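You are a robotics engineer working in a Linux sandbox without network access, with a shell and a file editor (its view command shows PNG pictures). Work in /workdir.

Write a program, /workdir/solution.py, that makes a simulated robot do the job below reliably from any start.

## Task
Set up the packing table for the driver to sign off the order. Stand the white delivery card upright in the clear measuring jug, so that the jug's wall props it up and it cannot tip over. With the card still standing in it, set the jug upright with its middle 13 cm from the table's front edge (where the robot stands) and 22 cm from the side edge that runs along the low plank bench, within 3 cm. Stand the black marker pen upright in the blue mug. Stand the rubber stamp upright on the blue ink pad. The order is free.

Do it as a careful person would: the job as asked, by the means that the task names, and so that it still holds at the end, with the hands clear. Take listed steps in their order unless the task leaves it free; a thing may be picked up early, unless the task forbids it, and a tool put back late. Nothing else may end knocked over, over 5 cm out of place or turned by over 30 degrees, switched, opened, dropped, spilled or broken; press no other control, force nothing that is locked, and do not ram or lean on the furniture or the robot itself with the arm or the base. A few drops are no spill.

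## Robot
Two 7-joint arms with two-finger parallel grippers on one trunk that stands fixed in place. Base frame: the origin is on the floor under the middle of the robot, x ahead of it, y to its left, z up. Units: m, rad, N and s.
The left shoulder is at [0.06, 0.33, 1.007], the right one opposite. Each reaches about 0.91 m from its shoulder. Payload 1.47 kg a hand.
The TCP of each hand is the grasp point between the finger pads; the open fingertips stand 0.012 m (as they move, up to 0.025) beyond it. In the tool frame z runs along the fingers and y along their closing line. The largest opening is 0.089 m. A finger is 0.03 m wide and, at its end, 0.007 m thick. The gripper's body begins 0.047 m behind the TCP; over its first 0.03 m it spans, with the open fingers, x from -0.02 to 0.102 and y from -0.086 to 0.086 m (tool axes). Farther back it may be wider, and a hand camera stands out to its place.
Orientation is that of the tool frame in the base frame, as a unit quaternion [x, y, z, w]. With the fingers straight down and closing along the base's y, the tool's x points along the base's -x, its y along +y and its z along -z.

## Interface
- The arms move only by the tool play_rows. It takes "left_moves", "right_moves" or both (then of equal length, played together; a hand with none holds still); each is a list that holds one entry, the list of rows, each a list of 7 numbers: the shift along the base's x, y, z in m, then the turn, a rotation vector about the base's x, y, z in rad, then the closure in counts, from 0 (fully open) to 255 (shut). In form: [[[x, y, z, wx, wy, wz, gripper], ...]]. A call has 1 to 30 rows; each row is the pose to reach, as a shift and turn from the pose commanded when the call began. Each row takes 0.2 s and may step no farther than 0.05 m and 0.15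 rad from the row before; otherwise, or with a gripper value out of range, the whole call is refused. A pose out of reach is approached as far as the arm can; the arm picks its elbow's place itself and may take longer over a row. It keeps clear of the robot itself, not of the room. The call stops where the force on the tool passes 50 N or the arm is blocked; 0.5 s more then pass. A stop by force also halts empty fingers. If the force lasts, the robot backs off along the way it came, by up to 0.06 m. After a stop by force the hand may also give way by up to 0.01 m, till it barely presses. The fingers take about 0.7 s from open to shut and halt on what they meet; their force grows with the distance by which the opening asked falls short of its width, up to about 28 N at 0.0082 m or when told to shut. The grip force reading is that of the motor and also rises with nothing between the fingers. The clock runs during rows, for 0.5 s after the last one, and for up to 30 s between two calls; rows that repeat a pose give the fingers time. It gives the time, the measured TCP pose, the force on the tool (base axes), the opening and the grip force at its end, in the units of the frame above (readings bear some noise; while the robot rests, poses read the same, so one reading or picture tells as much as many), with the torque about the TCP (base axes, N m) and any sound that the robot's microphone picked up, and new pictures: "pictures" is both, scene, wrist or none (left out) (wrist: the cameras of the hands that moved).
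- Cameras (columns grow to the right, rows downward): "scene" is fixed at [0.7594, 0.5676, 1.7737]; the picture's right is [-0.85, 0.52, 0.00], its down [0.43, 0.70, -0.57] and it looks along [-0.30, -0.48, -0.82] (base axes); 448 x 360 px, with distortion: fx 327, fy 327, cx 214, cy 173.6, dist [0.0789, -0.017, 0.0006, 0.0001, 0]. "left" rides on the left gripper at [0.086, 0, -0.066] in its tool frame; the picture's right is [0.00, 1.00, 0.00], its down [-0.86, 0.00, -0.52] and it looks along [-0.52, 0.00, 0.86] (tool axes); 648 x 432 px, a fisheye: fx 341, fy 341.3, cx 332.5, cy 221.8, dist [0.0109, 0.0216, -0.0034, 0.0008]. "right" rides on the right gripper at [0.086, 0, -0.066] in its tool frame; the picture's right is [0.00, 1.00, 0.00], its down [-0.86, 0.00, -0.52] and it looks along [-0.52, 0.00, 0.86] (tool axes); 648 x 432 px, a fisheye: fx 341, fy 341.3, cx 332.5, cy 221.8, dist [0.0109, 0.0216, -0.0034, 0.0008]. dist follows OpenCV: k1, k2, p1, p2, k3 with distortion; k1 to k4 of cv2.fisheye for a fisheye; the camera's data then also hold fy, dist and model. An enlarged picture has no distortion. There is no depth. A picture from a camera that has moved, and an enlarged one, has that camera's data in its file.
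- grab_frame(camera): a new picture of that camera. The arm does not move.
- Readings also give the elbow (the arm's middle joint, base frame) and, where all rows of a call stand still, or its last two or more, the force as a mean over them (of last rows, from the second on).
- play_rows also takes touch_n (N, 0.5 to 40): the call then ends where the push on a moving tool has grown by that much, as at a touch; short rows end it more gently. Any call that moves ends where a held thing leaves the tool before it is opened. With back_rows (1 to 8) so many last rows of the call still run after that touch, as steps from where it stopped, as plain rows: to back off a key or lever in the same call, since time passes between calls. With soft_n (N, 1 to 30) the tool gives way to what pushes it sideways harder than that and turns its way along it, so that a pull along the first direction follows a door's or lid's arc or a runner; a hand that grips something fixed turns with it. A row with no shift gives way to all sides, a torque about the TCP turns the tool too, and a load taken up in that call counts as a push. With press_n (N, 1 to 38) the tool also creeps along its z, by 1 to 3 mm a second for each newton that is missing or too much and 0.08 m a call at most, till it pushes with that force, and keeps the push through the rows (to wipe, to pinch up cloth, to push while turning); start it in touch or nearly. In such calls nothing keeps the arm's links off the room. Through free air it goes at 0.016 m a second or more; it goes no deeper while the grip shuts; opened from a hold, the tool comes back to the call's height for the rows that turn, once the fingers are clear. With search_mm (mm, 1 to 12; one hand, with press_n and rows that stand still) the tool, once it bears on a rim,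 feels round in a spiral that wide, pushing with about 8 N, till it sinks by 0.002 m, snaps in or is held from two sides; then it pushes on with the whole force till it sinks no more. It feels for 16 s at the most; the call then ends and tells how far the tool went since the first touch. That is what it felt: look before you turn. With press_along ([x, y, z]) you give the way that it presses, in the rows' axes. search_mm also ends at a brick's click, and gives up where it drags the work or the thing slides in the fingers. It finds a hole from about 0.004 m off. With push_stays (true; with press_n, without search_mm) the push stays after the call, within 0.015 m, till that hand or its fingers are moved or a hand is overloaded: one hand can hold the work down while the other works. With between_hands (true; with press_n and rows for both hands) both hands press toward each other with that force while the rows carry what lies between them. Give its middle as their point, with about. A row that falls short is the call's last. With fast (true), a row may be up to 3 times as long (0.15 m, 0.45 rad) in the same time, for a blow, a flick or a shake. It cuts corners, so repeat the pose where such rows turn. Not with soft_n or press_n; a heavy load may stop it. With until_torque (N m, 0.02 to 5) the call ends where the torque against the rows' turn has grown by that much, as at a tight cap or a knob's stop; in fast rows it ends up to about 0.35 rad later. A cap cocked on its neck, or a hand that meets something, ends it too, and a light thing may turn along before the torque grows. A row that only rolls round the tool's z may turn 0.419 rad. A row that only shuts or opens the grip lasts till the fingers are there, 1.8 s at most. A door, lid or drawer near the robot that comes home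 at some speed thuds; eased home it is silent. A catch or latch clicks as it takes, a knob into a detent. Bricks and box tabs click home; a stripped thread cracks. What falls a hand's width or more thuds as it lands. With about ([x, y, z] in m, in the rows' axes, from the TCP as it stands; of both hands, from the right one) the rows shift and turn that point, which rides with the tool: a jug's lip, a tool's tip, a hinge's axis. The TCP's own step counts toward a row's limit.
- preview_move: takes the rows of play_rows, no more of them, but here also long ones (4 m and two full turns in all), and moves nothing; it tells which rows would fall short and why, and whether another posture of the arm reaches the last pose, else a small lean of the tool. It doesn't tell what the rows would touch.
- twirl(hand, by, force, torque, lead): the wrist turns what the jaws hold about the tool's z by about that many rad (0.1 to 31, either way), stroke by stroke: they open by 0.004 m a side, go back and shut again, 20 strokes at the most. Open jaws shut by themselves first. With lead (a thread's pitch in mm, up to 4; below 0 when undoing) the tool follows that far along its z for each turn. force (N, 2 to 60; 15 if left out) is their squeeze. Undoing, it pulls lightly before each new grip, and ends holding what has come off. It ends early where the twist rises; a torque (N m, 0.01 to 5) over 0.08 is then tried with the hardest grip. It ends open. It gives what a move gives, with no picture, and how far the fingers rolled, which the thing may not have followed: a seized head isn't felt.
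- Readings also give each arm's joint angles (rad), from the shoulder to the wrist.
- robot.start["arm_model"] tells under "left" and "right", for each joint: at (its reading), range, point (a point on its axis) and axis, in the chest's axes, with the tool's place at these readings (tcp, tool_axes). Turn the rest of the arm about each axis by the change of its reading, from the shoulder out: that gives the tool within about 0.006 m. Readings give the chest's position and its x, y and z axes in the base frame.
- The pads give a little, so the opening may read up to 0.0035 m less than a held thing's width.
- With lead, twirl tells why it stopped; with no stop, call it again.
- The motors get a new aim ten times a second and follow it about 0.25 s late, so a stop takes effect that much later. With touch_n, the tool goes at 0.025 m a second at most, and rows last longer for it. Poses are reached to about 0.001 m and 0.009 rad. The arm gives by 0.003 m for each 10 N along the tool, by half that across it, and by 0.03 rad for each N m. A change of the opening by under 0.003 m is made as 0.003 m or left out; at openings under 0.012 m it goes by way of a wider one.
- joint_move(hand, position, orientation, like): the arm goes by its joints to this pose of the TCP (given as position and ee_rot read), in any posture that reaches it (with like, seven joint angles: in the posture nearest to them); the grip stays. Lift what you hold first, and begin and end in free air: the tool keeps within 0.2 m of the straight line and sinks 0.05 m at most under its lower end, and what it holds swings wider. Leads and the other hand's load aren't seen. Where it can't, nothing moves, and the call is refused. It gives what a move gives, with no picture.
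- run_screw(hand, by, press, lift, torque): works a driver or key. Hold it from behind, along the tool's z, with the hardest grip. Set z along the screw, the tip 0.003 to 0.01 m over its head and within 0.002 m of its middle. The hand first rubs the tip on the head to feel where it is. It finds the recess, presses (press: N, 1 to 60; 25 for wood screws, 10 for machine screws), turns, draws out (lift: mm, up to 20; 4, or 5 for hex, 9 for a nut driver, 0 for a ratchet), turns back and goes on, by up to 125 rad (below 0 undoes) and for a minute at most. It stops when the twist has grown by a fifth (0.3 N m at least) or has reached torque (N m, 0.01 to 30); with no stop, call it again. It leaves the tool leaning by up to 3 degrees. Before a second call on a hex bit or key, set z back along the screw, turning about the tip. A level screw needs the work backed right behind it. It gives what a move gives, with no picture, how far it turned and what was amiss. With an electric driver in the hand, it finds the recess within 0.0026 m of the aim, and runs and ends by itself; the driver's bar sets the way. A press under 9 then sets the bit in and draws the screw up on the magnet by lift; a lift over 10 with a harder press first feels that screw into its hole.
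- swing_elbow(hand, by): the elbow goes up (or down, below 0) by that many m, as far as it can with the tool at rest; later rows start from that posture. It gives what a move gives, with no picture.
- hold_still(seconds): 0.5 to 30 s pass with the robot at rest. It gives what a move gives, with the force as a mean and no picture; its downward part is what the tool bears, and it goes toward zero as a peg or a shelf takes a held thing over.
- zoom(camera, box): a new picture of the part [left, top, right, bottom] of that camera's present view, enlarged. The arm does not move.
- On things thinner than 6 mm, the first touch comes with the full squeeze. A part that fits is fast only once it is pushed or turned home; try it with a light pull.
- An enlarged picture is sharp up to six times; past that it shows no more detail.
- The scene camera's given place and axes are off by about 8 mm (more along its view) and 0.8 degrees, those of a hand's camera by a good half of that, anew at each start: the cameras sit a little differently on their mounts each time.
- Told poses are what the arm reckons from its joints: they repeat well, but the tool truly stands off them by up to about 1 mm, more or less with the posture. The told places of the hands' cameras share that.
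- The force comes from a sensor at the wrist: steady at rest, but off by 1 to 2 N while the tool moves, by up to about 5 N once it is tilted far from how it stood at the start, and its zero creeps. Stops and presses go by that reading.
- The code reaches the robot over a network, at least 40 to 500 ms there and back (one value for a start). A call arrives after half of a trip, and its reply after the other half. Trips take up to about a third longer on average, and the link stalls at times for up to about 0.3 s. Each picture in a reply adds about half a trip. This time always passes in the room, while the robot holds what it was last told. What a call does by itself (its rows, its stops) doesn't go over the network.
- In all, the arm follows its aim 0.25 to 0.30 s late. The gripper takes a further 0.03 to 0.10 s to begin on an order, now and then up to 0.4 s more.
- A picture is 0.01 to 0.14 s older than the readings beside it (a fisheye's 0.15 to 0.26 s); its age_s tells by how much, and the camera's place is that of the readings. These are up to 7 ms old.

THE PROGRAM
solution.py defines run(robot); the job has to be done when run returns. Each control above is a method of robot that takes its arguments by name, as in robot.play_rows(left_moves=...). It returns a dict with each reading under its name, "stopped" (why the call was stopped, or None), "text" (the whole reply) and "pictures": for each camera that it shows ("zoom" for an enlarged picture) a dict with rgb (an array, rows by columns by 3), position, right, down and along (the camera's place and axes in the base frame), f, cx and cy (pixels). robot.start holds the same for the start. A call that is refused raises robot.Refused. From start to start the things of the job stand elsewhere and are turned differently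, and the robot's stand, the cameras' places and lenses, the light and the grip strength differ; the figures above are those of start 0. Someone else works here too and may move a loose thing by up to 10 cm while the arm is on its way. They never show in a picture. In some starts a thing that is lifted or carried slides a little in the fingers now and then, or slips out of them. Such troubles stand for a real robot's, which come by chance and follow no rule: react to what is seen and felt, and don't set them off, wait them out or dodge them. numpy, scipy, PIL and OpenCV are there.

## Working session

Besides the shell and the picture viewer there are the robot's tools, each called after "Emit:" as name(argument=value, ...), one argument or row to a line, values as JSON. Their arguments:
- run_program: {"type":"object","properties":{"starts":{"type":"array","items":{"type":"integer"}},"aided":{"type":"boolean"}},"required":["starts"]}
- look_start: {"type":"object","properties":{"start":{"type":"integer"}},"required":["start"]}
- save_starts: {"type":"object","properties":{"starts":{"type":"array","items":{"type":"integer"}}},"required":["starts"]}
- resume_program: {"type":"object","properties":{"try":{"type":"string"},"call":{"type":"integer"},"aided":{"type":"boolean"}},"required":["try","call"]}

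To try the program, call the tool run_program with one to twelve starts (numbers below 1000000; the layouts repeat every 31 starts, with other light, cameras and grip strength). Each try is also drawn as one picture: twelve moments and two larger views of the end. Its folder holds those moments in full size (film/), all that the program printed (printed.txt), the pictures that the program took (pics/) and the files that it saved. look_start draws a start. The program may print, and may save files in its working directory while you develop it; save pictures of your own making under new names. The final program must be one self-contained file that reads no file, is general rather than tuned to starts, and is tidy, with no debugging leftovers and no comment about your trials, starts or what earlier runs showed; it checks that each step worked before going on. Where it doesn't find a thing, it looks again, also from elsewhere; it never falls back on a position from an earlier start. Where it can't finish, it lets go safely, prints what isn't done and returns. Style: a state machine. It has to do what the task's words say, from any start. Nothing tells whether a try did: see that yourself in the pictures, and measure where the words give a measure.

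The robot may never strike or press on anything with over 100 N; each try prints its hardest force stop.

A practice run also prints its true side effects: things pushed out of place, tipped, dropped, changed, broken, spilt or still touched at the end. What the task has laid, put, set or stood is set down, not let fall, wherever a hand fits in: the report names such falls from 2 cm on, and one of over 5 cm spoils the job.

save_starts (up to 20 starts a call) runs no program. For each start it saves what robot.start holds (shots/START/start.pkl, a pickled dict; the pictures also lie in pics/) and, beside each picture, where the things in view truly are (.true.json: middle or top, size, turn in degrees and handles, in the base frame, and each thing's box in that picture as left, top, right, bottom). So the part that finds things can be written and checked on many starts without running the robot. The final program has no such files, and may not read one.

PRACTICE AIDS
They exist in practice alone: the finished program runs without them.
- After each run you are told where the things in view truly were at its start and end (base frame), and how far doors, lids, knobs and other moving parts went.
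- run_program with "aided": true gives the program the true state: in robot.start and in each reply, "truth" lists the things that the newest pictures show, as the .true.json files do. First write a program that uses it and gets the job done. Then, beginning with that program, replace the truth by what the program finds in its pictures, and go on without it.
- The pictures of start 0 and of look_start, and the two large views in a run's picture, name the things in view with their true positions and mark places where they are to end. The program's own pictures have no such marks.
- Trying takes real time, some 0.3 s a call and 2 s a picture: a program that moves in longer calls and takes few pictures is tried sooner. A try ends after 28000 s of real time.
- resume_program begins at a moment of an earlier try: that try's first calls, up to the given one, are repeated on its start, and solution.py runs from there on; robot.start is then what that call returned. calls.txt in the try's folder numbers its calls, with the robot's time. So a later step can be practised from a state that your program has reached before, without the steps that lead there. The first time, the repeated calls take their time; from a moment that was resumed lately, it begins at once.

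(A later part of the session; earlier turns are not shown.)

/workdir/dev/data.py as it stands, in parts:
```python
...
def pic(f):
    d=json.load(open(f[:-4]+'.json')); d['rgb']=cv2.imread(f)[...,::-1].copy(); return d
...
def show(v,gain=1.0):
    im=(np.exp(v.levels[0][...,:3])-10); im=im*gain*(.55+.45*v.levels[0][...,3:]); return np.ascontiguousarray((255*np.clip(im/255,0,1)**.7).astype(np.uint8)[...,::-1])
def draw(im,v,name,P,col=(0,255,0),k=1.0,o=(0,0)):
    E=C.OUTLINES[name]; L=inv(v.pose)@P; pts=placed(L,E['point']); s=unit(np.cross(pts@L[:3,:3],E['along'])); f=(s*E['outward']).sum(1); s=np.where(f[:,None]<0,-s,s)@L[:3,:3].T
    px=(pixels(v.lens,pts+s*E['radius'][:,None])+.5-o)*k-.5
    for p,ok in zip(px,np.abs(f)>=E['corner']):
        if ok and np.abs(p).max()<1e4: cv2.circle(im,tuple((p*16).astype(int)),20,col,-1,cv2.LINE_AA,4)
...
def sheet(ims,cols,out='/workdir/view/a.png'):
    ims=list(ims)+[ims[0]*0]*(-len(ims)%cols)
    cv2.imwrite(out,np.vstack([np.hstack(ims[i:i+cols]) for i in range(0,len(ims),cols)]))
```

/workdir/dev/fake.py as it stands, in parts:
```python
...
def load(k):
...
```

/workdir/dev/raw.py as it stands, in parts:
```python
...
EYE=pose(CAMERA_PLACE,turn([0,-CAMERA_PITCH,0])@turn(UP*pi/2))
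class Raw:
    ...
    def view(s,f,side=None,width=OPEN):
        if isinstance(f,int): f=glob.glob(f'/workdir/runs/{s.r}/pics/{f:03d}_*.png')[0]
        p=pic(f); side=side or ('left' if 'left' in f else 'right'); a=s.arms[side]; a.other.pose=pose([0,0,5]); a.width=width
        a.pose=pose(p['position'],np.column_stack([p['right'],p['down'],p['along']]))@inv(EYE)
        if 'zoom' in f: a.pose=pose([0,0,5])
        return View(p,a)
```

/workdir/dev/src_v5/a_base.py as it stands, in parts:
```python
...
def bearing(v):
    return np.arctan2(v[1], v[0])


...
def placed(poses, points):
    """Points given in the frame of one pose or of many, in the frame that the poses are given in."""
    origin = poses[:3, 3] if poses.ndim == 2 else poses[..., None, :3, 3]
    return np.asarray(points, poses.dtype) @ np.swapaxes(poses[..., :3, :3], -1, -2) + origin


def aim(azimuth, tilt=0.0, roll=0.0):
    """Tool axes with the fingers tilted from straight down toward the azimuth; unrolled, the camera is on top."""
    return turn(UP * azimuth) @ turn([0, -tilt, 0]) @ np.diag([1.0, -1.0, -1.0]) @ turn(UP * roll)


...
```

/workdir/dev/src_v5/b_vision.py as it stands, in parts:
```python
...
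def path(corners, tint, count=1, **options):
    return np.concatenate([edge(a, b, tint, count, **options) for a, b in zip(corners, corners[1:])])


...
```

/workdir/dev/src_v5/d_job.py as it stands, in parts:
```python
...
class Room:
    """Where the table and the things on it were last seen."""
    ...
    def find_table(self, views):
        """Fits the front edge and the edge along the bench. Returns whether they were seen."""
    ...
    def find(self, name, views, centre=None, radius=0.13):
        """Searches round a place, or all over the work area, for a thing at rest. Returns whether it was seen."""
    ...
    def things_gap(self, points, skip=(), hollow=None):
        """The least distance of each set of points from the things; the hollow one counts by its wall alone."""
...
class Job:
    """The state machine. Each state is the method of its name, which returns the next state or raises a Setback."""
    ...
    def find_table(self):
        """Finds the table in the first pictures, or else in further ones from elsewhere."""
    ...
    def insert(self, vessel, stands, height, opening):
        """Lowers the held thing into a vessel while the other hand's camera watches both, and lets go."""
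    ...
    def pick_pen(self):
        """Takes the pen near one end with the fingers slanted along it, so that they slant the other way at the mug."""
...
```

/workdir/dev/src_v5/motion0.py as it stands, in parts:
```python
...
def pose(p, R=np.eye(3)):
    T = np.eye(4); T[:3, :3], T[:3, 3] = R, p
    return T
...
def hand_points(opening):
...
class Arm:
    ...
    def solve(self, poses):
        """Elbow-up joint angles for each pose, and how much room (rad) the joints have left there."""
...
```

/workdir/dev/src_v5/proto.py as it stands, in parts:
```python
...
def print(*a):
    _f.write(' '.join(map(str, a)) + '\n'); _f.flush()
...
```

```bash
cd /workdir; cmp solution.py dev/final_v5.py && echo same; cat dev/mont.py; ls runs/034_start168/pics | grep png | tr '\n' ' '
```

```text
same
import sys,cv2,numpy as np,glob
ims=[]
for a in sys.argv[2:]:
    r,ns=a.split(':')
    for n in ns.split(','):
        f=glob.glob(f'/workdir/runs/{r}/pics/{int(n):03d}_*.png')[0]; im=cv2.imread(f); k=420/max(im.shape[:2]); im=cv2.resize(im,None,fx=k,fy=k,interpolation=cv2.INTER_AREA)
        o=np.zeros((420,420,3),np.uint8); o[:im.shape[0],:im.shape[1]]=(255*(im/255)**.75).astype(np.uint8); cv2.putText(o,f'{r[4:]} {n}',(4,16),0,.55,(0,255,255),1); ims.append(o)
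c=int(sys.argv[1]); ims+=[ims[0]*0]*(-len(ims)%c)
cv2.imwrite('/workdir/view/a.png',np.vstack([np.hstack(ims[i:i+c]) for i in range(0,len(ims),c)]))
000_left.png 000_right.png 000_scene.png 007_right.png 010_right.png 012_right.png 016_left.png 019_left.png 022_left.png 026_zoom.png 032_right.png 040_zoom.png 045_right.png 051_zoom.png 066_zoom.png 070_zoom.png 079_zoom.png 081_zoom.png 084_zoom.png 087_zoom.png 090_zoom.png 093_right.png 099_right.png 107_zoom.png 110_zoom.png 112_zoom.png 116_left.png 121_left.png 127_zoom.png 130_zoom.png 132_zoom.png 135_zoom.png 140_left.png 146_zoom.png 149_zoom.png 157_zoom.png 159_zoom.png 162_zoom.png 165_zoom.png 168_zoom.png 171_zoom.png 173_zoom.png 176_zoom.png 178_zoom.png 182_zoom.png 184_zoom.png 186_zoom.png 188_zoom.png 191_zoom.png 194_zoom.png 
```

View /workdir/runs/034_start168/film.png

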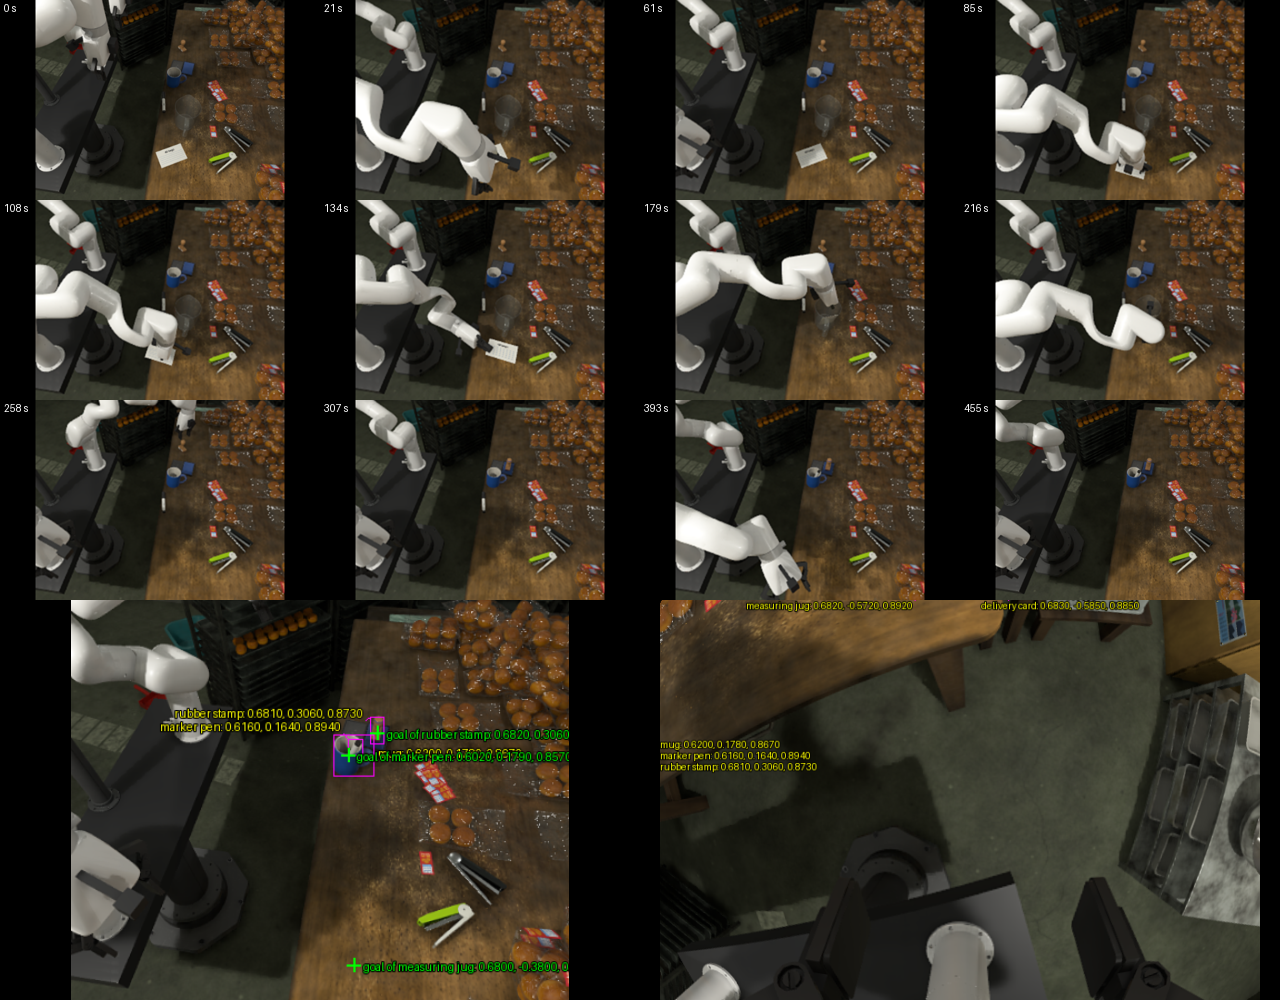

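```bash
cd /workdir && cat > /tmp/t11.py <<'EOF'
import sys; sys.path.insert(0,'/workdir/dev')
from raw import *
R=Raw('034_start168'); room=Room()
_f=C.fit
def spy(*x,**k):
    r=_f(*x,**k); spy.last=r; print('  fit',r[0][:3,3],'yaw %.1f s %.2f'%(np.degrees(bearing(r[0][:3,0])),r[1])); return r
C.fit=spy
print('true',R.table[:3,3])
M=[R.arms[k].mount for k in('left','right')]
for a in R.arms.values(): a.mount=np.eye(4)
V0=[R.view(f) for f in R.files[:2]]; room.find_table(V0); F0=room.table
print('true fit',_f('table',V0,[R.table],.006))
R.arms['left'].mount,R.arms['right'].mount=M
V=[R.view(f) for f in R.files[2:8]]; room.find_table(V); F=room.table
print('true fit',_f('table',V,[R.table],.006))
ims=[]
for v,G in ((V0[1],F0),(V[0],F),(V[1],F),(V0[0],F0)):
    im=show(v,1.3); draw(im,v,'table',R.table); draw(im,v,'table',G,(0,0,255)); ims.append(cv2.resize(im,None,fx=.75,fy=.75,interpolation=cv2.INTER_AREA))
sheet(ims,2)
EOF
OMP_NUM_THREADS=1 python3 /tmp/t11.py
```

```text
true [ 0.55 -0.6   0.82]
  fit [ 0.5581 -0.7845  0.82  ] yaw -0.2 s 0.54
true fit (array([[ 1.    ,  0.0034,  0.    ,  0.5554],
       [-0.0034,  1.    ,  0.    , -0.5909],
       [ 0.    ,  0.    ,  1.    ,  0.82  ],
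       [ 0.    ,  0.    ,  0.    ,  1.    ]]), np.float64(0.5237783363887242))
  fit [ 0.5514 -0.7567  0.82  ] yaw 0.1 s 0.51
true fit (array([[ 1.    ,  0.0024,  0.    ,  0.549 ],
       [-0.0024,  1.    ,  0.    , -0.6026],
       [ 0.    ,  0.    ,  1.    ,  0.82  ],
       [ 0.    ,  0.    ,  0.    ,  1.    ]]), np.float64(0.8134107423542701))
```

View /workdir/view/a.png

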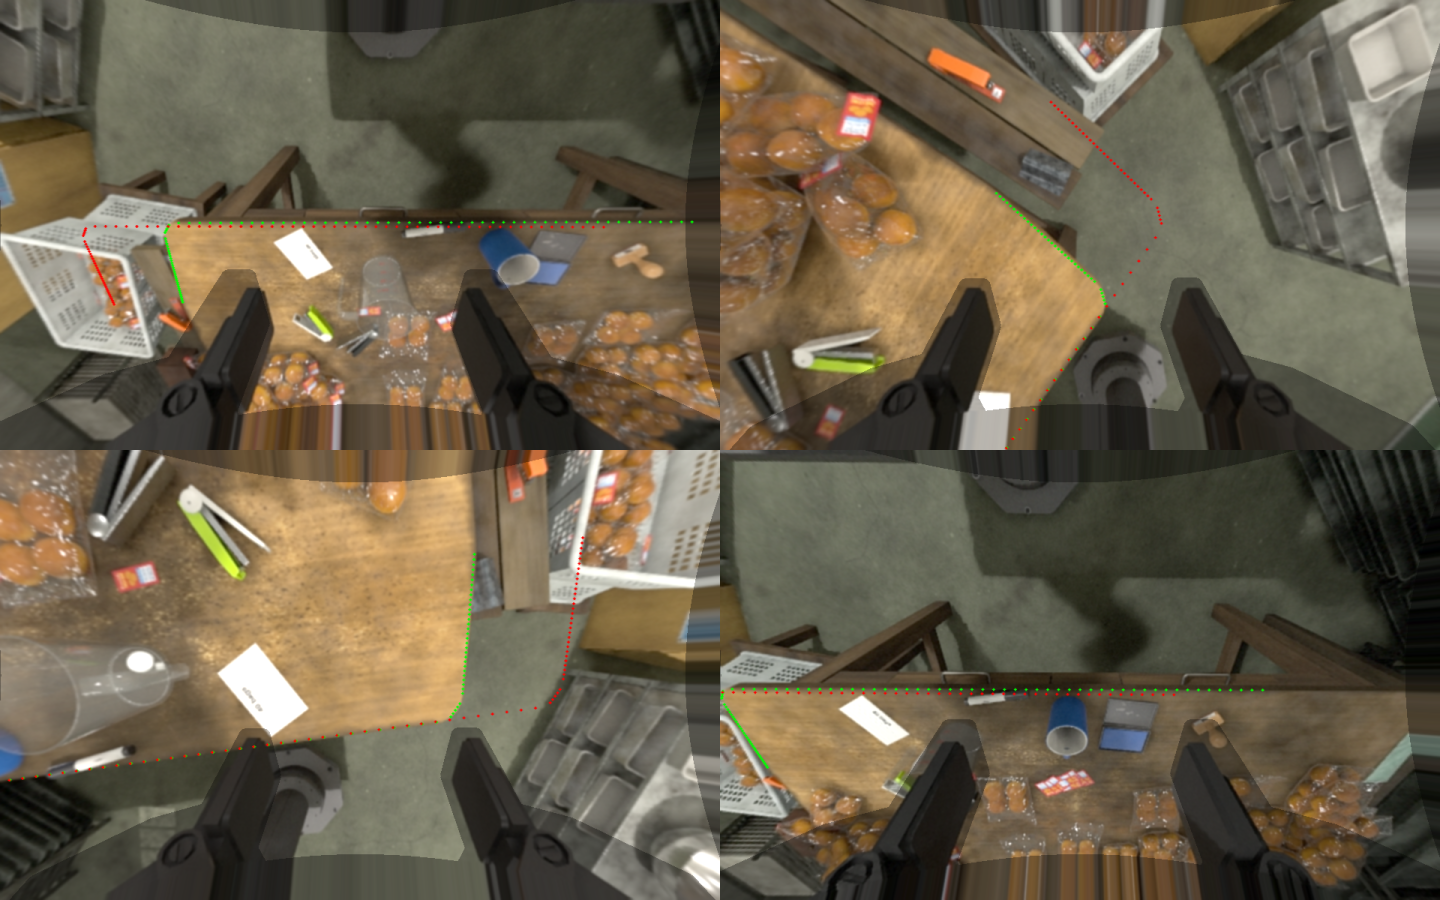

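```bash
cd /workdir; ls runs/034_start160/pics | grep png | tr '\n' ' '; echo; sed -n 95,150p runs/034_start160/calls.txt | tr '\n' ';'; ls runs/034_start160 runs/034_start160/film; cat runs/034_start160/printed.txt
```

```text
000_left.png 000_right.png 000_scene.png 007_right.png 010_right.png 012_right.png 016_left.png 019_left.png 021_left.png 025_zoom.png 030_right.png 039_zoom.png 045_right.png 051_zoom.png 067_zoom.png 071_zoom.png 080_zoom.png 082_zoom.png 085_zoom.png 088_zoom.png 091_zoom.png 094_right.png 100_right.png 107_zoom.png 111_zoom.png 113_zoom.png 117_left.png 125_zoom.png 127_zoom.png 130_left.png 135_left.png 142_zoom.png 144_zoom.png 146_zoom.png 148_zoom.png 155_zoom.png 158_zoom.png 161_left.png 168_zoom.png 171_zoom.png 179_zoom.png 181_zoom.png 184_zoom.png 187_zoom.png 190_zoom.png 193_zoom.png 195_zoom.png 198_zoom.png 200_zoom.png 204_zoom.png 206_zoom.png 208_zoom.png 210_zoom.png 212_zoom.png 216_zoom.png 
95 261.2 s play_rows;96 264.4 s play_rows;97 264.6 s zoom;98 267.2 s play_rows;99 267.4 s zoom;100 270.9 s play_rows;101 274.6 s play_rows;102 274.8 s grab_frame;103 276.5 s play_rows;104 278.5 s play_rows;105 285.4 s play_rows;106 285.7 s grab_frame;107 287.9 s play_rows;108 290.0 s play_rows;109 291.5 s play_rows;110 293.9 s play_rows;111 298.4 s play_rows;112 298.7 s zoom;113 302.1 s play_rows;114 302.4 s zoom;115 306.2 s play_rows;116 306.7 s zoom;117 309.3 s play_rows;118 309.5 s zoom;119 314.5 s play_rows;120 316.2 s play_rows;121 317.4 s play_rows;122 319.8 s play_rows;123 323.6 s play_rows;124 323.9 s zoom;125 326.5 s play_rows;126 326.8 s zoom;127 333.0 s play_rows;128 336.4 s play_rows;129 336.7 s grab_frame;130 338.5 s play_rows;131 340.5 s play_rows;132 347.5 s play_rows;133 352.3 s play_rows;134 357.8 s play_rows;135 358.1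 s zoom;136 360.3 s play_rows;137 363.7 s play_rows;138 363.9 s zoom;139 367.7 s play_rows;140 370.1 s play_rows;141 371.5 s play_rows;142 374.7 s play_rows;143 379.7 s play_rows;144 383.2 s play_rows;145 383.5 s zoom;146 386.7 s play_rows;147 386.9 s zoom;148 393.0 s play_rows;149 393.3 s zoom;150 400.4 s play_rows;runs/034_start160:
calls.txt
film
film.png
pics
printed.txt
solution.py

runs/034_start160/film:
00_0s.png
01_29s.png
02_66s.png
03_91s.png
04_116s.png
05_144s.png
06_173s.png
07_222s.png
08_264s.png
09_326s.png
10_393s.png
11_475s.png
SET_STAMP: the stamp slipped out of the fingers
PICK_PEN: the left hand met something
```

View /workdir/runs/034_start160/film.png

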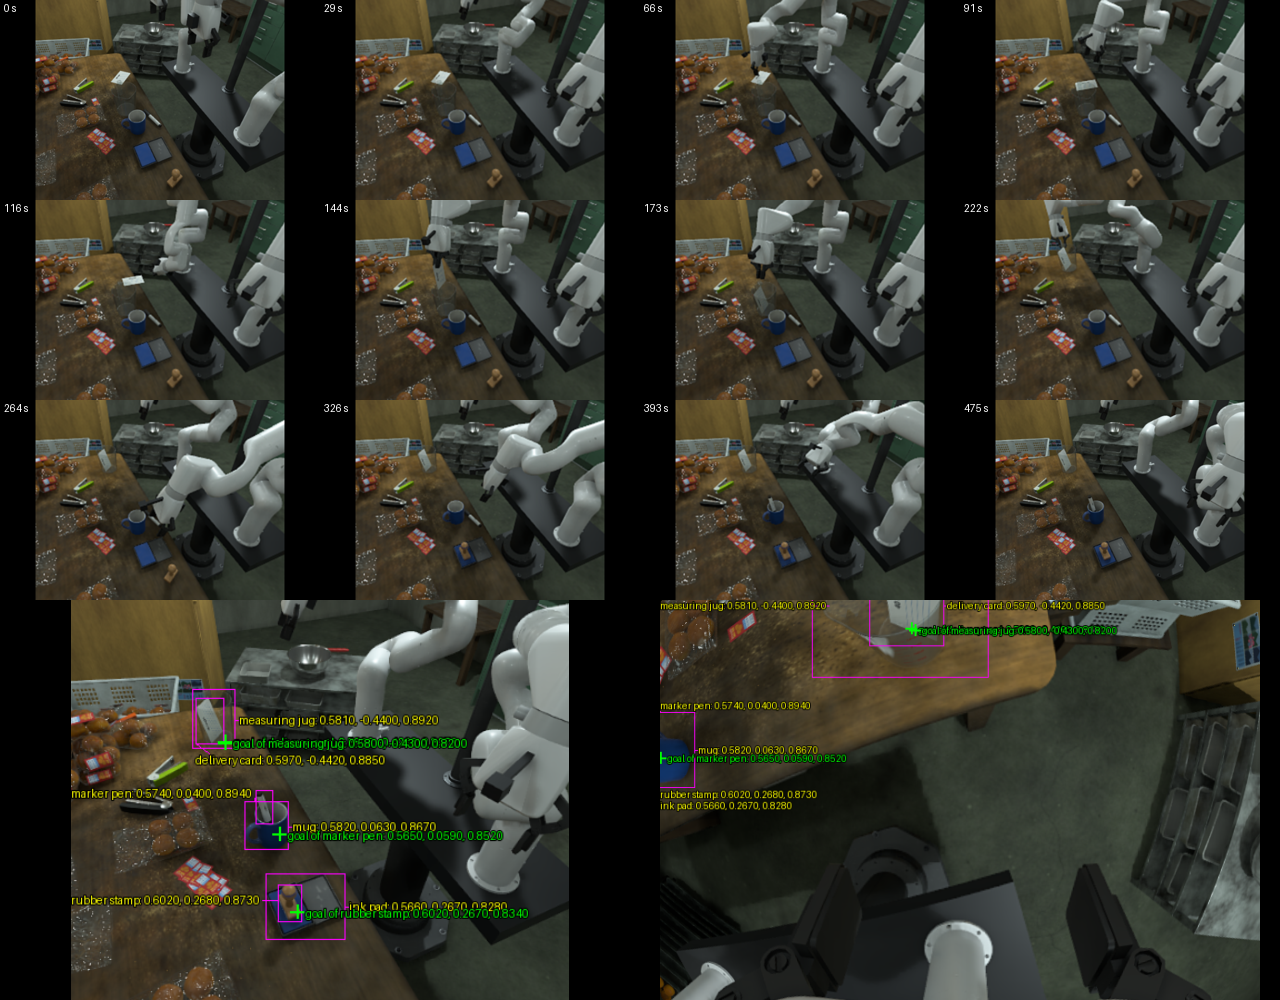

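```bash
cd /workdir && python3 dev/mont.py 4 034_start160:125,127,130,135,142,144,146,148,155,158,161,168 && cat > /tmp/t12.py <<'EOF'
import sys; sys.path.insert(0,'/workdir/dev')
from raw import *
R=Raw('034_start160'); room=Room(); room.table=R.table
_f=C.fit
def spy(*x,**k):
    r=_f(*x,**k); spy.last=r; return r
C.fit=spy
print('true',R.W['mug'][:3,3],R.W['pen'][:3,3])
for n,w in ((125,'mug'),(130,'mug'),(135,'mug'),(142,'mug'),(144,'mug'),(146,'mug'),(148,'mug'),(148,'pen'),(155,'mug'),(158,'pen')):
    room.things={}; v=R.view(n,'left'); room.find(w,[v],R.W[w][:3,3]); P,s=spy.last; print(n,w,P[:3,3],'%.0f %.2f'%(np.degrees(bearing(P[:3,0])),s),'cam',v.pose[:3,3])
EOF
OMP_NUM_THREADS=1 python3 /tmp/t12.py
```

```text
true [0.5793 0.1196 0.82  ] [0.49  0.09  0.829]
125 mug [0.5127 0.1359 0.82  ] 24 0.50 cam [0.604  0.2638 1.1102]
130 mug [0.5182 0.2352 0.82  ] 18 0.32 cam [0.614  0.4302 0.948 ]
135 mug [0.5398 0.2184 0.82  ] -35 0.49 cam [0.6043 0.3514 0.9762]
142 mug [0.5297 0.1375 0.82  ] 32 0.50 cam [0.6031 0.2626 1.11  ]
144 mug [0.5132 0.1568 0.82  ] -6 0.45 cam [0.4784 0.2234 1.077 ]
146 mug [0.5793 0.1188 0.82  ] -11 0.82 cam [0.5808 0.1159 1.1564]
148 mug [0.5795 0.1196 0.82  ] -4 0.63 cam [0.4918 0.0874 1.1051]
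148 pen [0.4903 0.0907 0.829 ] -74 0.93 cam [0.4918 0.0874 1.1051]
155 mug [0.5644 0.0586 0.82  ] 13 0.77 cam [0.5806 0.1152 1.1567]
158 pen [0.4904 0.0911 0.829 ] -75 0.91 cam [0.4916 0.0885 1.1042]
```

View /workdir/view/a.png

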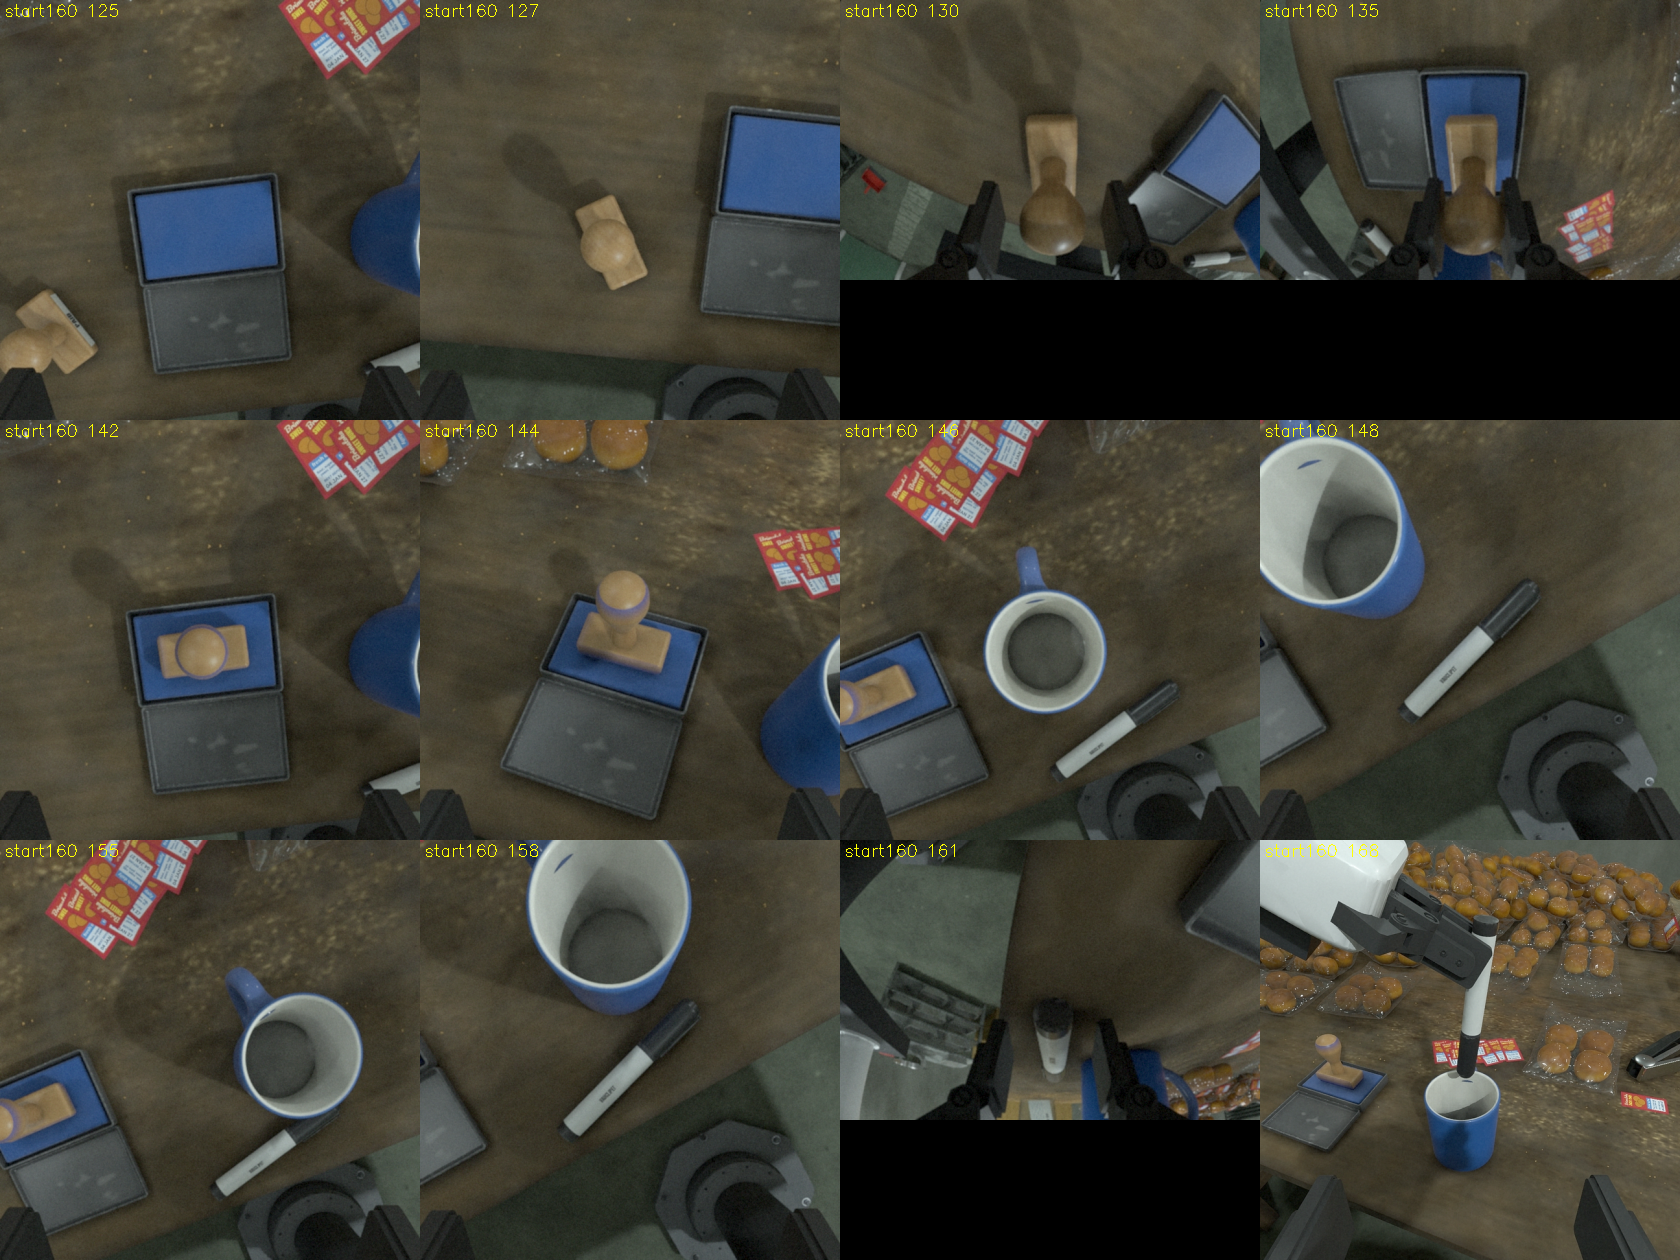

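```bash
cd /workdir && sed -n 60,120p dev/fake.py; cat src/z_debug.py; cat dev/build.py; cat dev/h.sh; cat dev/h_right.py
```

```text
    def fi(n):
        P=cur(n); rm.things[n]=P if P[2,0]>0 else P@planar(0,0,pi); return True
    rm.find_table=ft; rm.find=fd; rm.find_inside=lambda n,v: cur(n)[2,3]>.86 and fi(n); rm.find_near=lambda *a:True
    for arm in(job.left,job.right): arm.find_load=lambda v:True
    if LIE:
        a=rng.uniform(0,2*pi); W['stamp']=planar(*W['stamp'][:2,3],a)@pose(UP*.82)@RESTS['stamp'][LIE]
    bp=C.best_plan
    def best(slack,gap,cost,*a,**kw):
        i=bp(slack,gap,cost,*a,**kw); c=sys._getframe(1).f_code.co_name
        if i is None: out.append('%s:NONE(%.2f,%.3f)'%(c,slack.max(),np.where(slack>.1,gap,-1).max()))
        elif verbose or gap[i]<.0055 and c not in('travel',) or slack[i]<.2: out.append('%s(%.2f,%.3f)'%(c,slack[i],gap[i]))
        return i
    C.best_plan=best; buf=io.StringIO()
    try:
        with contextlib.redirect_stdout(buf): job.run()
    finally: C.best_plan=bp
    if os.environ.get('PATHS'):
        for n,p in PATH.items():
            p=np.array(p); hi=p[p[:,2]>.05]; out.append('%s x0 %.2f minx %.2f minx_high %.2f maxx %.2f maxz %.2f n%d'%(n,p[0,0],p[:,0].min(),hi[:,0].min(),p[:,0].max(),p[:,2].max(),len(p)))
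    PATH.clear()
    msgs=list(dict.fromkeys(buf.getvalue().strip().split('\n')))
    print(k,len(job.done),' '.join(dict.fromkeys(out)),'|',' ; '.join(msgs),flush=True)
if __name__=='__main__':
    jig=float(sys.argv[1]); seed=int(sys.argv[2])
    for k in (map(int,sys.argv[3:]) if len(sys.argv)>3 else range(31)): sim(k,jig,seed)


# ======== DEBUG (dev only)
import json as _json, sys as _sys, time as _time, builtins as _b
np.set_printoptions(precision=3, suppress=True, linewidth=200)
NEGATIVES, TIP = False, 0
_f = open('log.txt', 'w'); _vf = open('views.jsonl', 'w')
def log(*a):
    _f.write(' '.join(map(str, a)) + '\n'); _f.flush()
def print(*a):
    _b.print(*a); log('PRINT', *a)
_N = {'delivery card': 'card', 'measuring jug': 'jug', 'marker pen': 'pen', 'mug': 'mug', 'rubber stamp': 'stamp', 'ink pad': 'pad', 'packing table front': 'table'}
def _elbow(a, r, h):
    P = pose(r[h + '_position'], Rotation.from_quat(r[h + '_ee_rot']).as_matrix())
    return a.forward(a.solve(P[None])[0])[1][0, 3, 2]
class _Log:
    def __init__(s, robot):
        s.r = robot; s.start = robot.start; s.Refused = robot.Refused; s.T = {}; s.n = 0; s.job = None; s.note(robot.start)
    def note(s, r):
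        for t in r.get('truth', []):
            n = _N.get(t['name'])
            if not n or (n == 'pad' and 'centre' in t): continue
            o = s.T.get(n); s.T[n] = t; k = 'centre' if 'centre' in t else 'top'
            if o and (np.abs(np.subtract(o[k], t[k])).max() > .0015 or abs(o.get('yaw', 0) - t.get('yaw', 0)) > 1 or o.get('tilt') != t.get('tilt')):
                log('      *', n, t[k], t.get('yaw'), t.get('tilt'), t.get('foot_top_z'))
    def __getattr__(s, name):
        def f(**k):
            r = getattr(s.r, name)(**k); s.n += 1
            fr, st = _sys._getframe(1), []
            while fr: st.append(fr.f_code.co_name); fr = fr.f_back
            st = '/'.join(x for x in st[::-1] if x not in ('run', '<module>', '_run_code', '_run_module_as_main', 'run_path', '_run_module_code', 'play', 'glide', 'view', 'f', 'g', 'glimpses'))
            if name in ('play_rows', 'joint_move'):
                h = k.get('hand') or ('left' if 'left_moves' in k else 'right')
                extra = [x[:150] for x in r['text'].split('\n') if not x.startswith(('left', 'right', 'chest', 'clock', 'stopped'))]
                log(s.n, r['clock'], h[0], r[h + '_position'], 'w', r[h + '_gripper_width'], 'F', r[h + '_ft_force'], 'J', np.round(r[h + '_joint angles'], 1).tolist(), 'E %.2f/%.2f' % (r[h + '_elbow'][2], _elbow(getattr(s.job, h), r, h)), st,
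                    (r['stopped'] or '').replace('the force on the tool changed by as much as was asked; the commanded pose now lies where the tool stands', 'TOUCH')[:150], extra or '')
            s.note(r)
            if name in ('zoom', 'grab_frame'):
                j = s.job; arm = getattr(j, k['camera'])
                d = dict(call=s.n, ctx=st, side=k['camera'], truth=s.T, table=None if j.room.table is None else j.room.table.tolist(), things={a: b.tolist() for a, b in j.room.things.items()},
                         arms={a.side: dict(pose=a.pose.tolist(), width=a.width, load=a.load, hold=None if a.hold is None else a.hold.tolist(), mount=a.mount.tolist()) for a in (j.left, j.right)})
                _vf.write(_json.dumps(d) + '\n'); _vf.flush()
                log(s.n, 'PIC', st)
            return r
        return f
def truth_pose(T, n):
    t = T[n]; c = np.array(t.get('centre', t.get('top'))); y = radians(t['yaw'])
    if n == 'table': return pose(c - [.135, .75, 0])
    c = c - dict(jug=.015, mug=.019).get(n, 0) * heading(y)
    if n in ('jug', 'mug', 'stamp'): c[2] = t['foot_top_z'][0]
    return pose(c, turn(UP * y))
_bp = best_plan
def best_plan(slack, gap, cost, *a, **k):
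    i = _bp(slack, gap, cost, *a, **k); c = _sys._getframe(1).f_code.co_name
    if i is None: log('   plan', c, 'NONE; max slack %.2f, best gap with slack %.3f' % (slack.max(), np.where(slack > .1, gap, -1).max()))
    elif c not in ('travel', 'face') or gap[i] < .012: log('   plan', c, i, 'of', len(gap), 'slack %.2f gap %.3f cost %.2f' % (slack[i], gap[i], cost[i]))
    return i
_fit, _last, _RB = fit, [None, 0], []
def fit(*a, **k):
    _last[:] = r = _fit(*a, **k); return r
def _spy(cls, meth):
    orig = getattr(cls, meth)
    def g(self, *a, **k):
        t0 = _time.process_time(); r = orig(self, *a, **k); P, s = _last
        n = 'table' if meth == 'find_table' else self.load if meth == 'find_load' else a[0]
        t = _RB[0].T.get(n); e = ''
        if t:
            c = placed(P, dict(stamp=[0, 0, .039], jug=[.015, 0, .0725], mug=[.019, 0, .0475], table=[.135, .75, 0]).get(n, [0, 0, 0]))
            e = 'err %s yaw %.0f' % ((1e3 * (c - t.get('centre', t.get('top')))).round().astype(int), np.degrees(wrap(bearing(P[:3, 0]) - radians(t['yaw'] + 90 * (n == 'table')), pi if n in ('card', 'stamp') else 2 * pi)))
        log('   see', meth, n, r, 's %.2f' % s, e, 'up %.2f' % P[2, 2], '%.0fs' % (_time.process_time() - t0))
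        return r
    setattr(cls, meth, g)
for _m in ('find_table', 'find', 'find_near', 'find_inside'): _spy(Room, _m)
_spy(Arm, 'find_load')
def run(robot):
    rb = _Log(robot); _RB.append(rb); job = rb.job = Job(rb)
    if NEGATIVES:
        sv = job.survey
        def survey():
            st = sv()
            for t in ('card', 'pen'): log('NEG', t, job.holds(t))
            for t in ('card', 'pen'): job.room.things.pop(t, 0) if job.room.things.get(t, np.eye(4))[2, 3] > .86 else 0
            if TIP:
                S = job.locate('stamp'); a = job.arm; a.opening = 0.0; ways = []; cost = []
                for s in (pi / 2, -pi / 2):
                    for r in (0, pi):
                        P = [S @ planar(0, 0, s) @ pose([x, 0, z], aim(pi / 2 + r)) for x, z in ((-.042, .12), (-.042, .078), (.012, .078), (.012, .12))]
                        ways.append(P); cost.append(-(P[2] - P[1])[0, 3] * 10)
                i = best_plan(a.slack(ways), job.room.hand_gap(ways, 0.0, ['stamp']), cost)
                if i is not None: job.travel(a, ways[i][0]); a.glide(*ways[i][1:], speed=.4)
                log('TIPPED', rb.T['stamp'])
                for t in ('card', 'jug', 'pen'): job.attempts[t] = 99
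            return st
        job.survey = survey
    job.run()
    log('END', {n: (t.get('centre', t.get('top')), t.get('yaw'), t.get('tilt')) for n, t in rb.T.items()}, 'cpu %.0f' % _time.process_time())
import sys
mode=sys.argv[1]
s=''.join(open(f'/workdir/src/{p}.py').read() for p in ('a_base','b_vision','c_arm','d_job'))
open('/workdir/dev/core.py','w').write(s)
if mode!='final': s+=f"\nUSE_TRUTH = {mode=='truth'}\n"+open('/workdir/src/z_debug.py').read()
open('/workdir/solution.py','w').write(s)
compile(s,'solution.py','exec')
#!/bin/bash
# h.sh harness "args"
cd /workdir; python3 dev/build.py debug >/dev/null; sed "s/@ARGS@/$2/" dev/$1 >> solution.py

def run(robot):
    robot.start['pictures'] = {k: robot.grab_frame(camera=k)['pictures'][k] for k in ('left', 'right')}
    rb = _Log(robot); _RB.append(rb); job = rb.job = Job(rb)
    job.room.table = truth_pose({'table': dict(top=@ARGS@, yaw=-90)}, 'table')
    for a in (job.left, job.right): a.opening = a.width
    def survey():
        job.right.move(shifted(job.right.pose, [-.03, 0, .08]))
        above = job.sweep()
        calibrate(above, job.room.table); calibrate(above, job.room.table)
        for name in ('pad', 'stamp', 'mug', 'pen', 'jug'): job.room.find(name, above)
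        job.done = {'card', 'jug'}; job.attempts.update(stamp=99, pen=99, card=1)
        return State.INSPECT
    job.survey = survey
    job.run()
    log('END', {n: (t.get('centre', t.get('top')), t.get('yaw'), t.get('tilt'), t.get('foot_top_z')) for n, t in rb.T.items() if n in ('card', 'jug')})
```

```bash
cd /workdir && cat > /tmp/t13.py <<'EOF'
import sys,pickle; sys.path.insert(0,'/workdir/dev')
from raw import *
R=Raw('034_start160'); st,W=fake.load(160%31); rb=fake.R(); rb.start=st; job=Job(rb); room=job.room
room.table=W['table']; room.things={k:W[k] for k in('mug','pen','pad')}; room.things['stamp']=W['pad']
p=pic(glob.glob('runs/034_start160/pics/148_*.png')[0]); L=job.left
L.pose=pose(p['position'],np.column_stack([p['right'],p['down'],p['along']]))@inv(EYE); print('start',L.pose[:3,3],L.pose[:3,2],L.pose[:3,0])
job.right.pose=pose(job.right.shoulder+[.27,-.1,.14],aim(-.3,.4))
job.locate=lambda *a:None; job.seek=lambda *a:True
class Stop(Exception): pass
def play(poses,**o):
    P=np.array(poses); J,s=L.solve(P); b,r=hand_points(L.opening)
    print('call',o,'opening',L.opening)
    for q,j,x in zip(P,J,s): print(' ',q[:3,3],'J',j.round(2),'slack %.2f gap blades %.3f rest %.3f'%(x,room.things_gap(placed(q,b)[None],['pen'])[0],room.things_gap(placed(q,r)[None],['pen'])[0]))
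    L.pose=P[-1]
    if o: raise Stop
    return False
L.play=play
try: job.pick_pen()
except Stop: pass
EOF
OMP_NUM_THREADS=1 python3 /tmp/t13.py
```

```text
start [0.4452 0.1154 1.0154] [ 0.3422 -0.1975 -0.9186] [ 0.8011 -0.4496  0.395 ]
call {} opening 0.045
  [0.448  0.1118 1.0139] J [ 0.51 -0.37  0.    2.41  0.    0.73 -0.03] slack 0.73 gap blades 0.077 rest 0.110
  [0.4535 0.1046 1.0107] J [ 0.52 -0.31  0.    2.34 -0.01  0.78 -0.07] slack 0.78 gap blades 0.074 rest 0.109
  [0.4616 0.0945 1.0047] J [ 0.54 -0.21  0.    2.24 -0.04  0.87 -0.12] slack 0.87 gap blades 0.066 rest 0.107
  [0.4695 0.085  0.9975] J [ 0.56 -0.12  0.    2.13 -0.07  0.96 -0.18] slack 0.96 gap blades 0.060 rest 0.102
  [0.4769 0.0764 0.9889] J [ 0.58 -0.02  0.    2.02 -0.09  1.05 -0.24] slack 1.05 gap blades 0.053 rest 0.096
  [0.4839 0.0685 0.9792] J [ 0.6   0.08  0.    1.92 -0.12  1.14 -0.29] slack 1.14 gap blades 0.043 rest 0.087
  [0.4901 0.0613 0.9685] J [ 0.62  0.18  0.    1.81 -0.15  1.23 -0.35] slack 1.23 gap blades 0.034 rest 0.074
  [0.4954 0.0549 0.9567] J [ 0.64  0.28  0.    1.7  -0.18  1.33 -0.41] slack 1.33 gap blades 0.032 rest 0.060
  [0.4998 0.0492 0.944 ] J [ 0.66  0.38  0.    1.59 -0.2   1.42 -0.47] slack 1.42 gap blades 0.030 rest 0.044
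  [0.5027 0.0445 0.9305] J [ 0.68  0.49  0.    1.47 -0.23  1.52 -0.53] slack 1.35 gap blades 0.030 rest 0.037
  [0.5035 0.0429 0.9135] J [ 0.69  0.54  0.    1.45 -0.24  1.52 -0.55] slack 1.30 gap blades 0.030 rest 0.028
  [0.5035 0.0429 0.9005] J [ 0.68  0.55  0.    1.47 -0.24  1.49 -0.54] slack 1.35 gap blades 0.030 rest 0.025
  [0.5035 0.0429 0.9005] J [ 0.68  0.55  0.    1.47 -0.24  1.49 -0.54] slack 1.35 gap blades 0.030 rest 0.025
  [0.5035 0.0429 0.9005] J [ 0.68  0.55  0.    1.47 -0.24  1.49 -0.54] slack 1.35 gap blades 0.030 rest 0.025
call {'touch_n': 3.0} opening 0.045
  [0.5035 0.0429 0.8963] J [ 0.68  0.55  0.    1.48 -0.24  1.48 -0.54] slack 1.37 gap blades 0.030 rest 0.021
  [0.5035 0.0429 0.888 ] J [ 0.68  0.56  0.    1.49 -0.25  1.46 -0.54] slack 1.40 gap blades 0.030 rest 0.020
  [0.5035 0.0429 0.8755] J [ 0.68  0.57  0.    1.51 -0.25  1.43 -0.53] slack 1.43 gap blades 0.030 rest 0.020
  [0.5035 0.0429 0.863 ] J [ 0.68  0.59  0.    1.52 -0.25  1.41 -0.52] slack 1.41 gap blades 0.030 rest 0.020
  [0.5035 0.0429 0.8547] J [ 0.68  0.6   0.    1.53 -0.25  1.39 -0.52] slack 1.39 gap blades 0.030 rest 0.020
  [0.5035 0.0429 0.8505] J [ 0.68  0.6   0.    1.53 -0.25  1.38 -0.52] slack 1.38 gap blades 0.030 rest 0.020
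  [0.5035 0.0429 0.8505] J [ 0.68  0.6   0.    1.53 -0.25  1.38 -0.52] slack 1.38 gap blades 0.030 rest 0.020
  [0.5035 0.0429 0.8505] J [ 0.68  0.6   0.    1.53 -0.25  1.38 -0.52] slack 1.38 gap blades 0.030 rest 0.020
```

```bash
cd /workdir && cat > dev/peek.py <<'EOF'
def run(robot):
    s = robot.start
    print(s["text"][:900])
    for h in ("left", "right"):
        r = robot.grab_frame(camera=h)
    r = robot.grab_frame(camera="scene")
    for t in r.get("truth", []):
        if t["name"] in ("mug", "marker pen"):
            print(t["name"], t.get("centre"), t.get("yaw"), t.get("tilt"))
EOF
cp dev/peek.py solution.py
```

```text
(no output)
```

Emit:
resume_program(
  try="034_start160",
  call=119,
  aided=true,
)

```text
start 160: the program ran to its end; ended at 316 s after 3 calls; force stops 0; side effects: mug was pushed out of place; mug is still touched; picture: runs/035_start160/film.png
truly, at the start (base frame, m): delivery card middle [0.537, -0.306, 0.821], turned -134.0 degrees; measuring jug middle [0.592, -0.04, 0.892], turned -90.0 degrees; packing table front top [0.585, 0.1, 0.82], turned -90.0 degrees; marker pen middle [0.49, 0.09, 0.829], turned -74.0 degrees; mug middle [0.598, 0.116, 0.867], turned -11.0 degrees; rubber stamp middle [0.535, 0.414, 0.859], turned 19.0 degrees; ink pad top [0.602, 0.267, 0.834], turned 90.0 degrees
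truly, at the end (base frame, m): delivery card middle [0.597, -0.442, 0.885], turned -44.0 degrees; measuring jug middle [0.581, -0.44, 0.892], turned -89.0 degrees; packing table front top [0.585, 0.1, 0.82], turned -90.0 degrees; marker pen middle [0.49, 0.09, 0.829], turned -74.0 degrees; mug middle [0.575, 0.055, 0.877], turned 13.0 degrees; rubber stamp middle [0.602, 0.268, 0.873], turned 91.0 degrees; ink pad top [0.602, 0.267, 0.834], turned 90.0 degrees; ink pad middle [0.566, 0.267, 0.828], turned 90.0 degrees; paper label middle [0.732, 0.122, 0.82], its own corners [[0.725, 0.156, 0.821], [0.701, 0.137, 0.82], [0.739, 0.088, 0.82], [0.763, 0.107, 0.82]], 100% lying open; paper label middle [0.743, 0.105, 0.821], its own corners [[0.742, 0.139, 0.821], [0.715, 0.125, 0.821], [0.744, 0.07, 0.82], [0.771, 0.085, 0.82]], 100% lying open; paper label middle [0.748, 0.126, 0.821], its own corners [[0.752, 0.092, 0.821], [0.777, 0.108, 0.821], [0.744, 0.16, 0.821], [0.719, 0.144, 0.821]], 100% lying open; paper label middle [0.74, 0.15, 0.82], its own corners [[0.707, 0.141, 0.82], [0.726, 0.118, 0.82], [0.773, 0.158, 0.82], [0.754, 0.181, 0.821]], 100% lying open; paper label middle [0.758, 0.096, 0.821], its own corners [[0.725, 0.085, 0.821], [0.746, 0.064, 0.82], [0.791, 0.107, 0.82], [0.77, 0.128, 0.821]], 100% lying open; sweet bun middle [0.763, -0.012, 0.838]; paper label middle [0.736, 0.168, 0.82], its own corners [[0.702, 0.165, 0.82], [0.717, 0.139, 0.82], [0.77, 0.17, 0.82], [0.755, 0.196, 0.82]], 100% lying open; paper label middle [0.776, 0.078, 0.821], its own corners [[0.743, 0.069, 0.821], [0.762, 0.046, 0.82], [0.809, 0.086, 0.82], [0.79, 0.109, 0.821]], 100% lying open
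truly, parts that move: green stapler cover turns from 4 (shut) to 125 (open) degrees: 4.5 at the start, 4.5 to 4.5 on the way, 4.5 at the end; green stapler magazine turns from 14 (shut) to 0 (open) degrees: 14 at the start, 14 to 14 on the way, 14 at the end; black stapler magazine turns from 14 (shut) to 0 (open) degrees: 14 at the start, 14 to 14 on the way, 14 at the end; staple drawer slides from 0 (shut) to 300 (open) mm: 0 at the start, 0 to 0 on the way, 0 at the end; black stapler cover turns from 4 (shut) to 125 (open) degrees: 4.5 at the start, 4.5 to 4.5 on the way, 4.5 at the end; label drawer slides from 0 (shut) to 300 (open) mm: 0 at the start, 0 to 0 on the way, 0 at the end
clock: 314.5
left_position: [0.5048, 0.0429, 0.903]
left_ee_rot: [0.776, -0.593, -0.17, -0.131]
left_ft_force: [-0.6, -0.2, 5.1]
left_mean force: [-0.81, -0.18, 7.44]
left_ft_torque: [0.02, -0.05, -0.01]
left_gripper_width: 0.0491
left_finger_force: 0.2
left_joint angles: [0.808, 0.548, -0.162, 1.473, -0.175, 1.477, -0.604]
left_elbow: [0.2019, 0.194, 1.2299]
right_position: [0.3302, -0.43, 1.1468]
right_ee_rot: [0.969, -0.147, 0.196, 0.03]
right_ft_force: [-0.1, -0.4, -0.5]
right_mean force: [-0.06, -0.42, -0.51]
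right_ft_torque: [0.06, -0.01, 0.03]
right_gripper_width: 0.0888
right_finger_force: 0.1
right_joint angles: [1.717, 1.147, -2.73, 2.32, 0.682, 1.623, -0.752]
right_elbow: [0.045, -0.0819, 1.1712]
left joints allow a turn about the tool's z of: [2.618, -4.363]
chest position: [-0.0002, 0.0001, 1.0069]
chest axes: [[1.0, 0.0, 0.0001], [0.0, 1.0, 0.0], [-0.0001, 0.0, 1.0]]
marker pen [0.49, 0.09, 0.829] -74.0 0
mug [0.575, 0.055, 0.877] 13.0 13
```

```bash
cd /workdir && cp dev/final_v5.py solution.py; ls runs/035_start160/pics runs/035_start160/film; python3 - <<'EOF'
import cv2,glob,numpy as np
ims=[]
for f in sorted(glob.glob('runs/035_start160/pics/*.png'))[-3:]:
    im=cv2.imread(f); im=cv2.resize(im,None,fx=480/im.shape[0],fy=480/im.shape[0]); ims.append((255*(im/255)**.7).astype(np.uint8))
cv2.imwrite('view/a.png',np.hstack([ims[0],ims[2]]))
EOF
```

```text
runs/035_start160/film:
00_0s.png
01_21s.png
02_59s.png
03_80s.png
04_97s.png
05_123s.png
06_144s.png
07_173s.png
08_210s.png
09_250s.png
10_294s.png
11_316s.png

runs/035_start160/pics:
152_left.json
152_left.png
153_right.json
153_right.png
154_scene.json
154_scene.png
```

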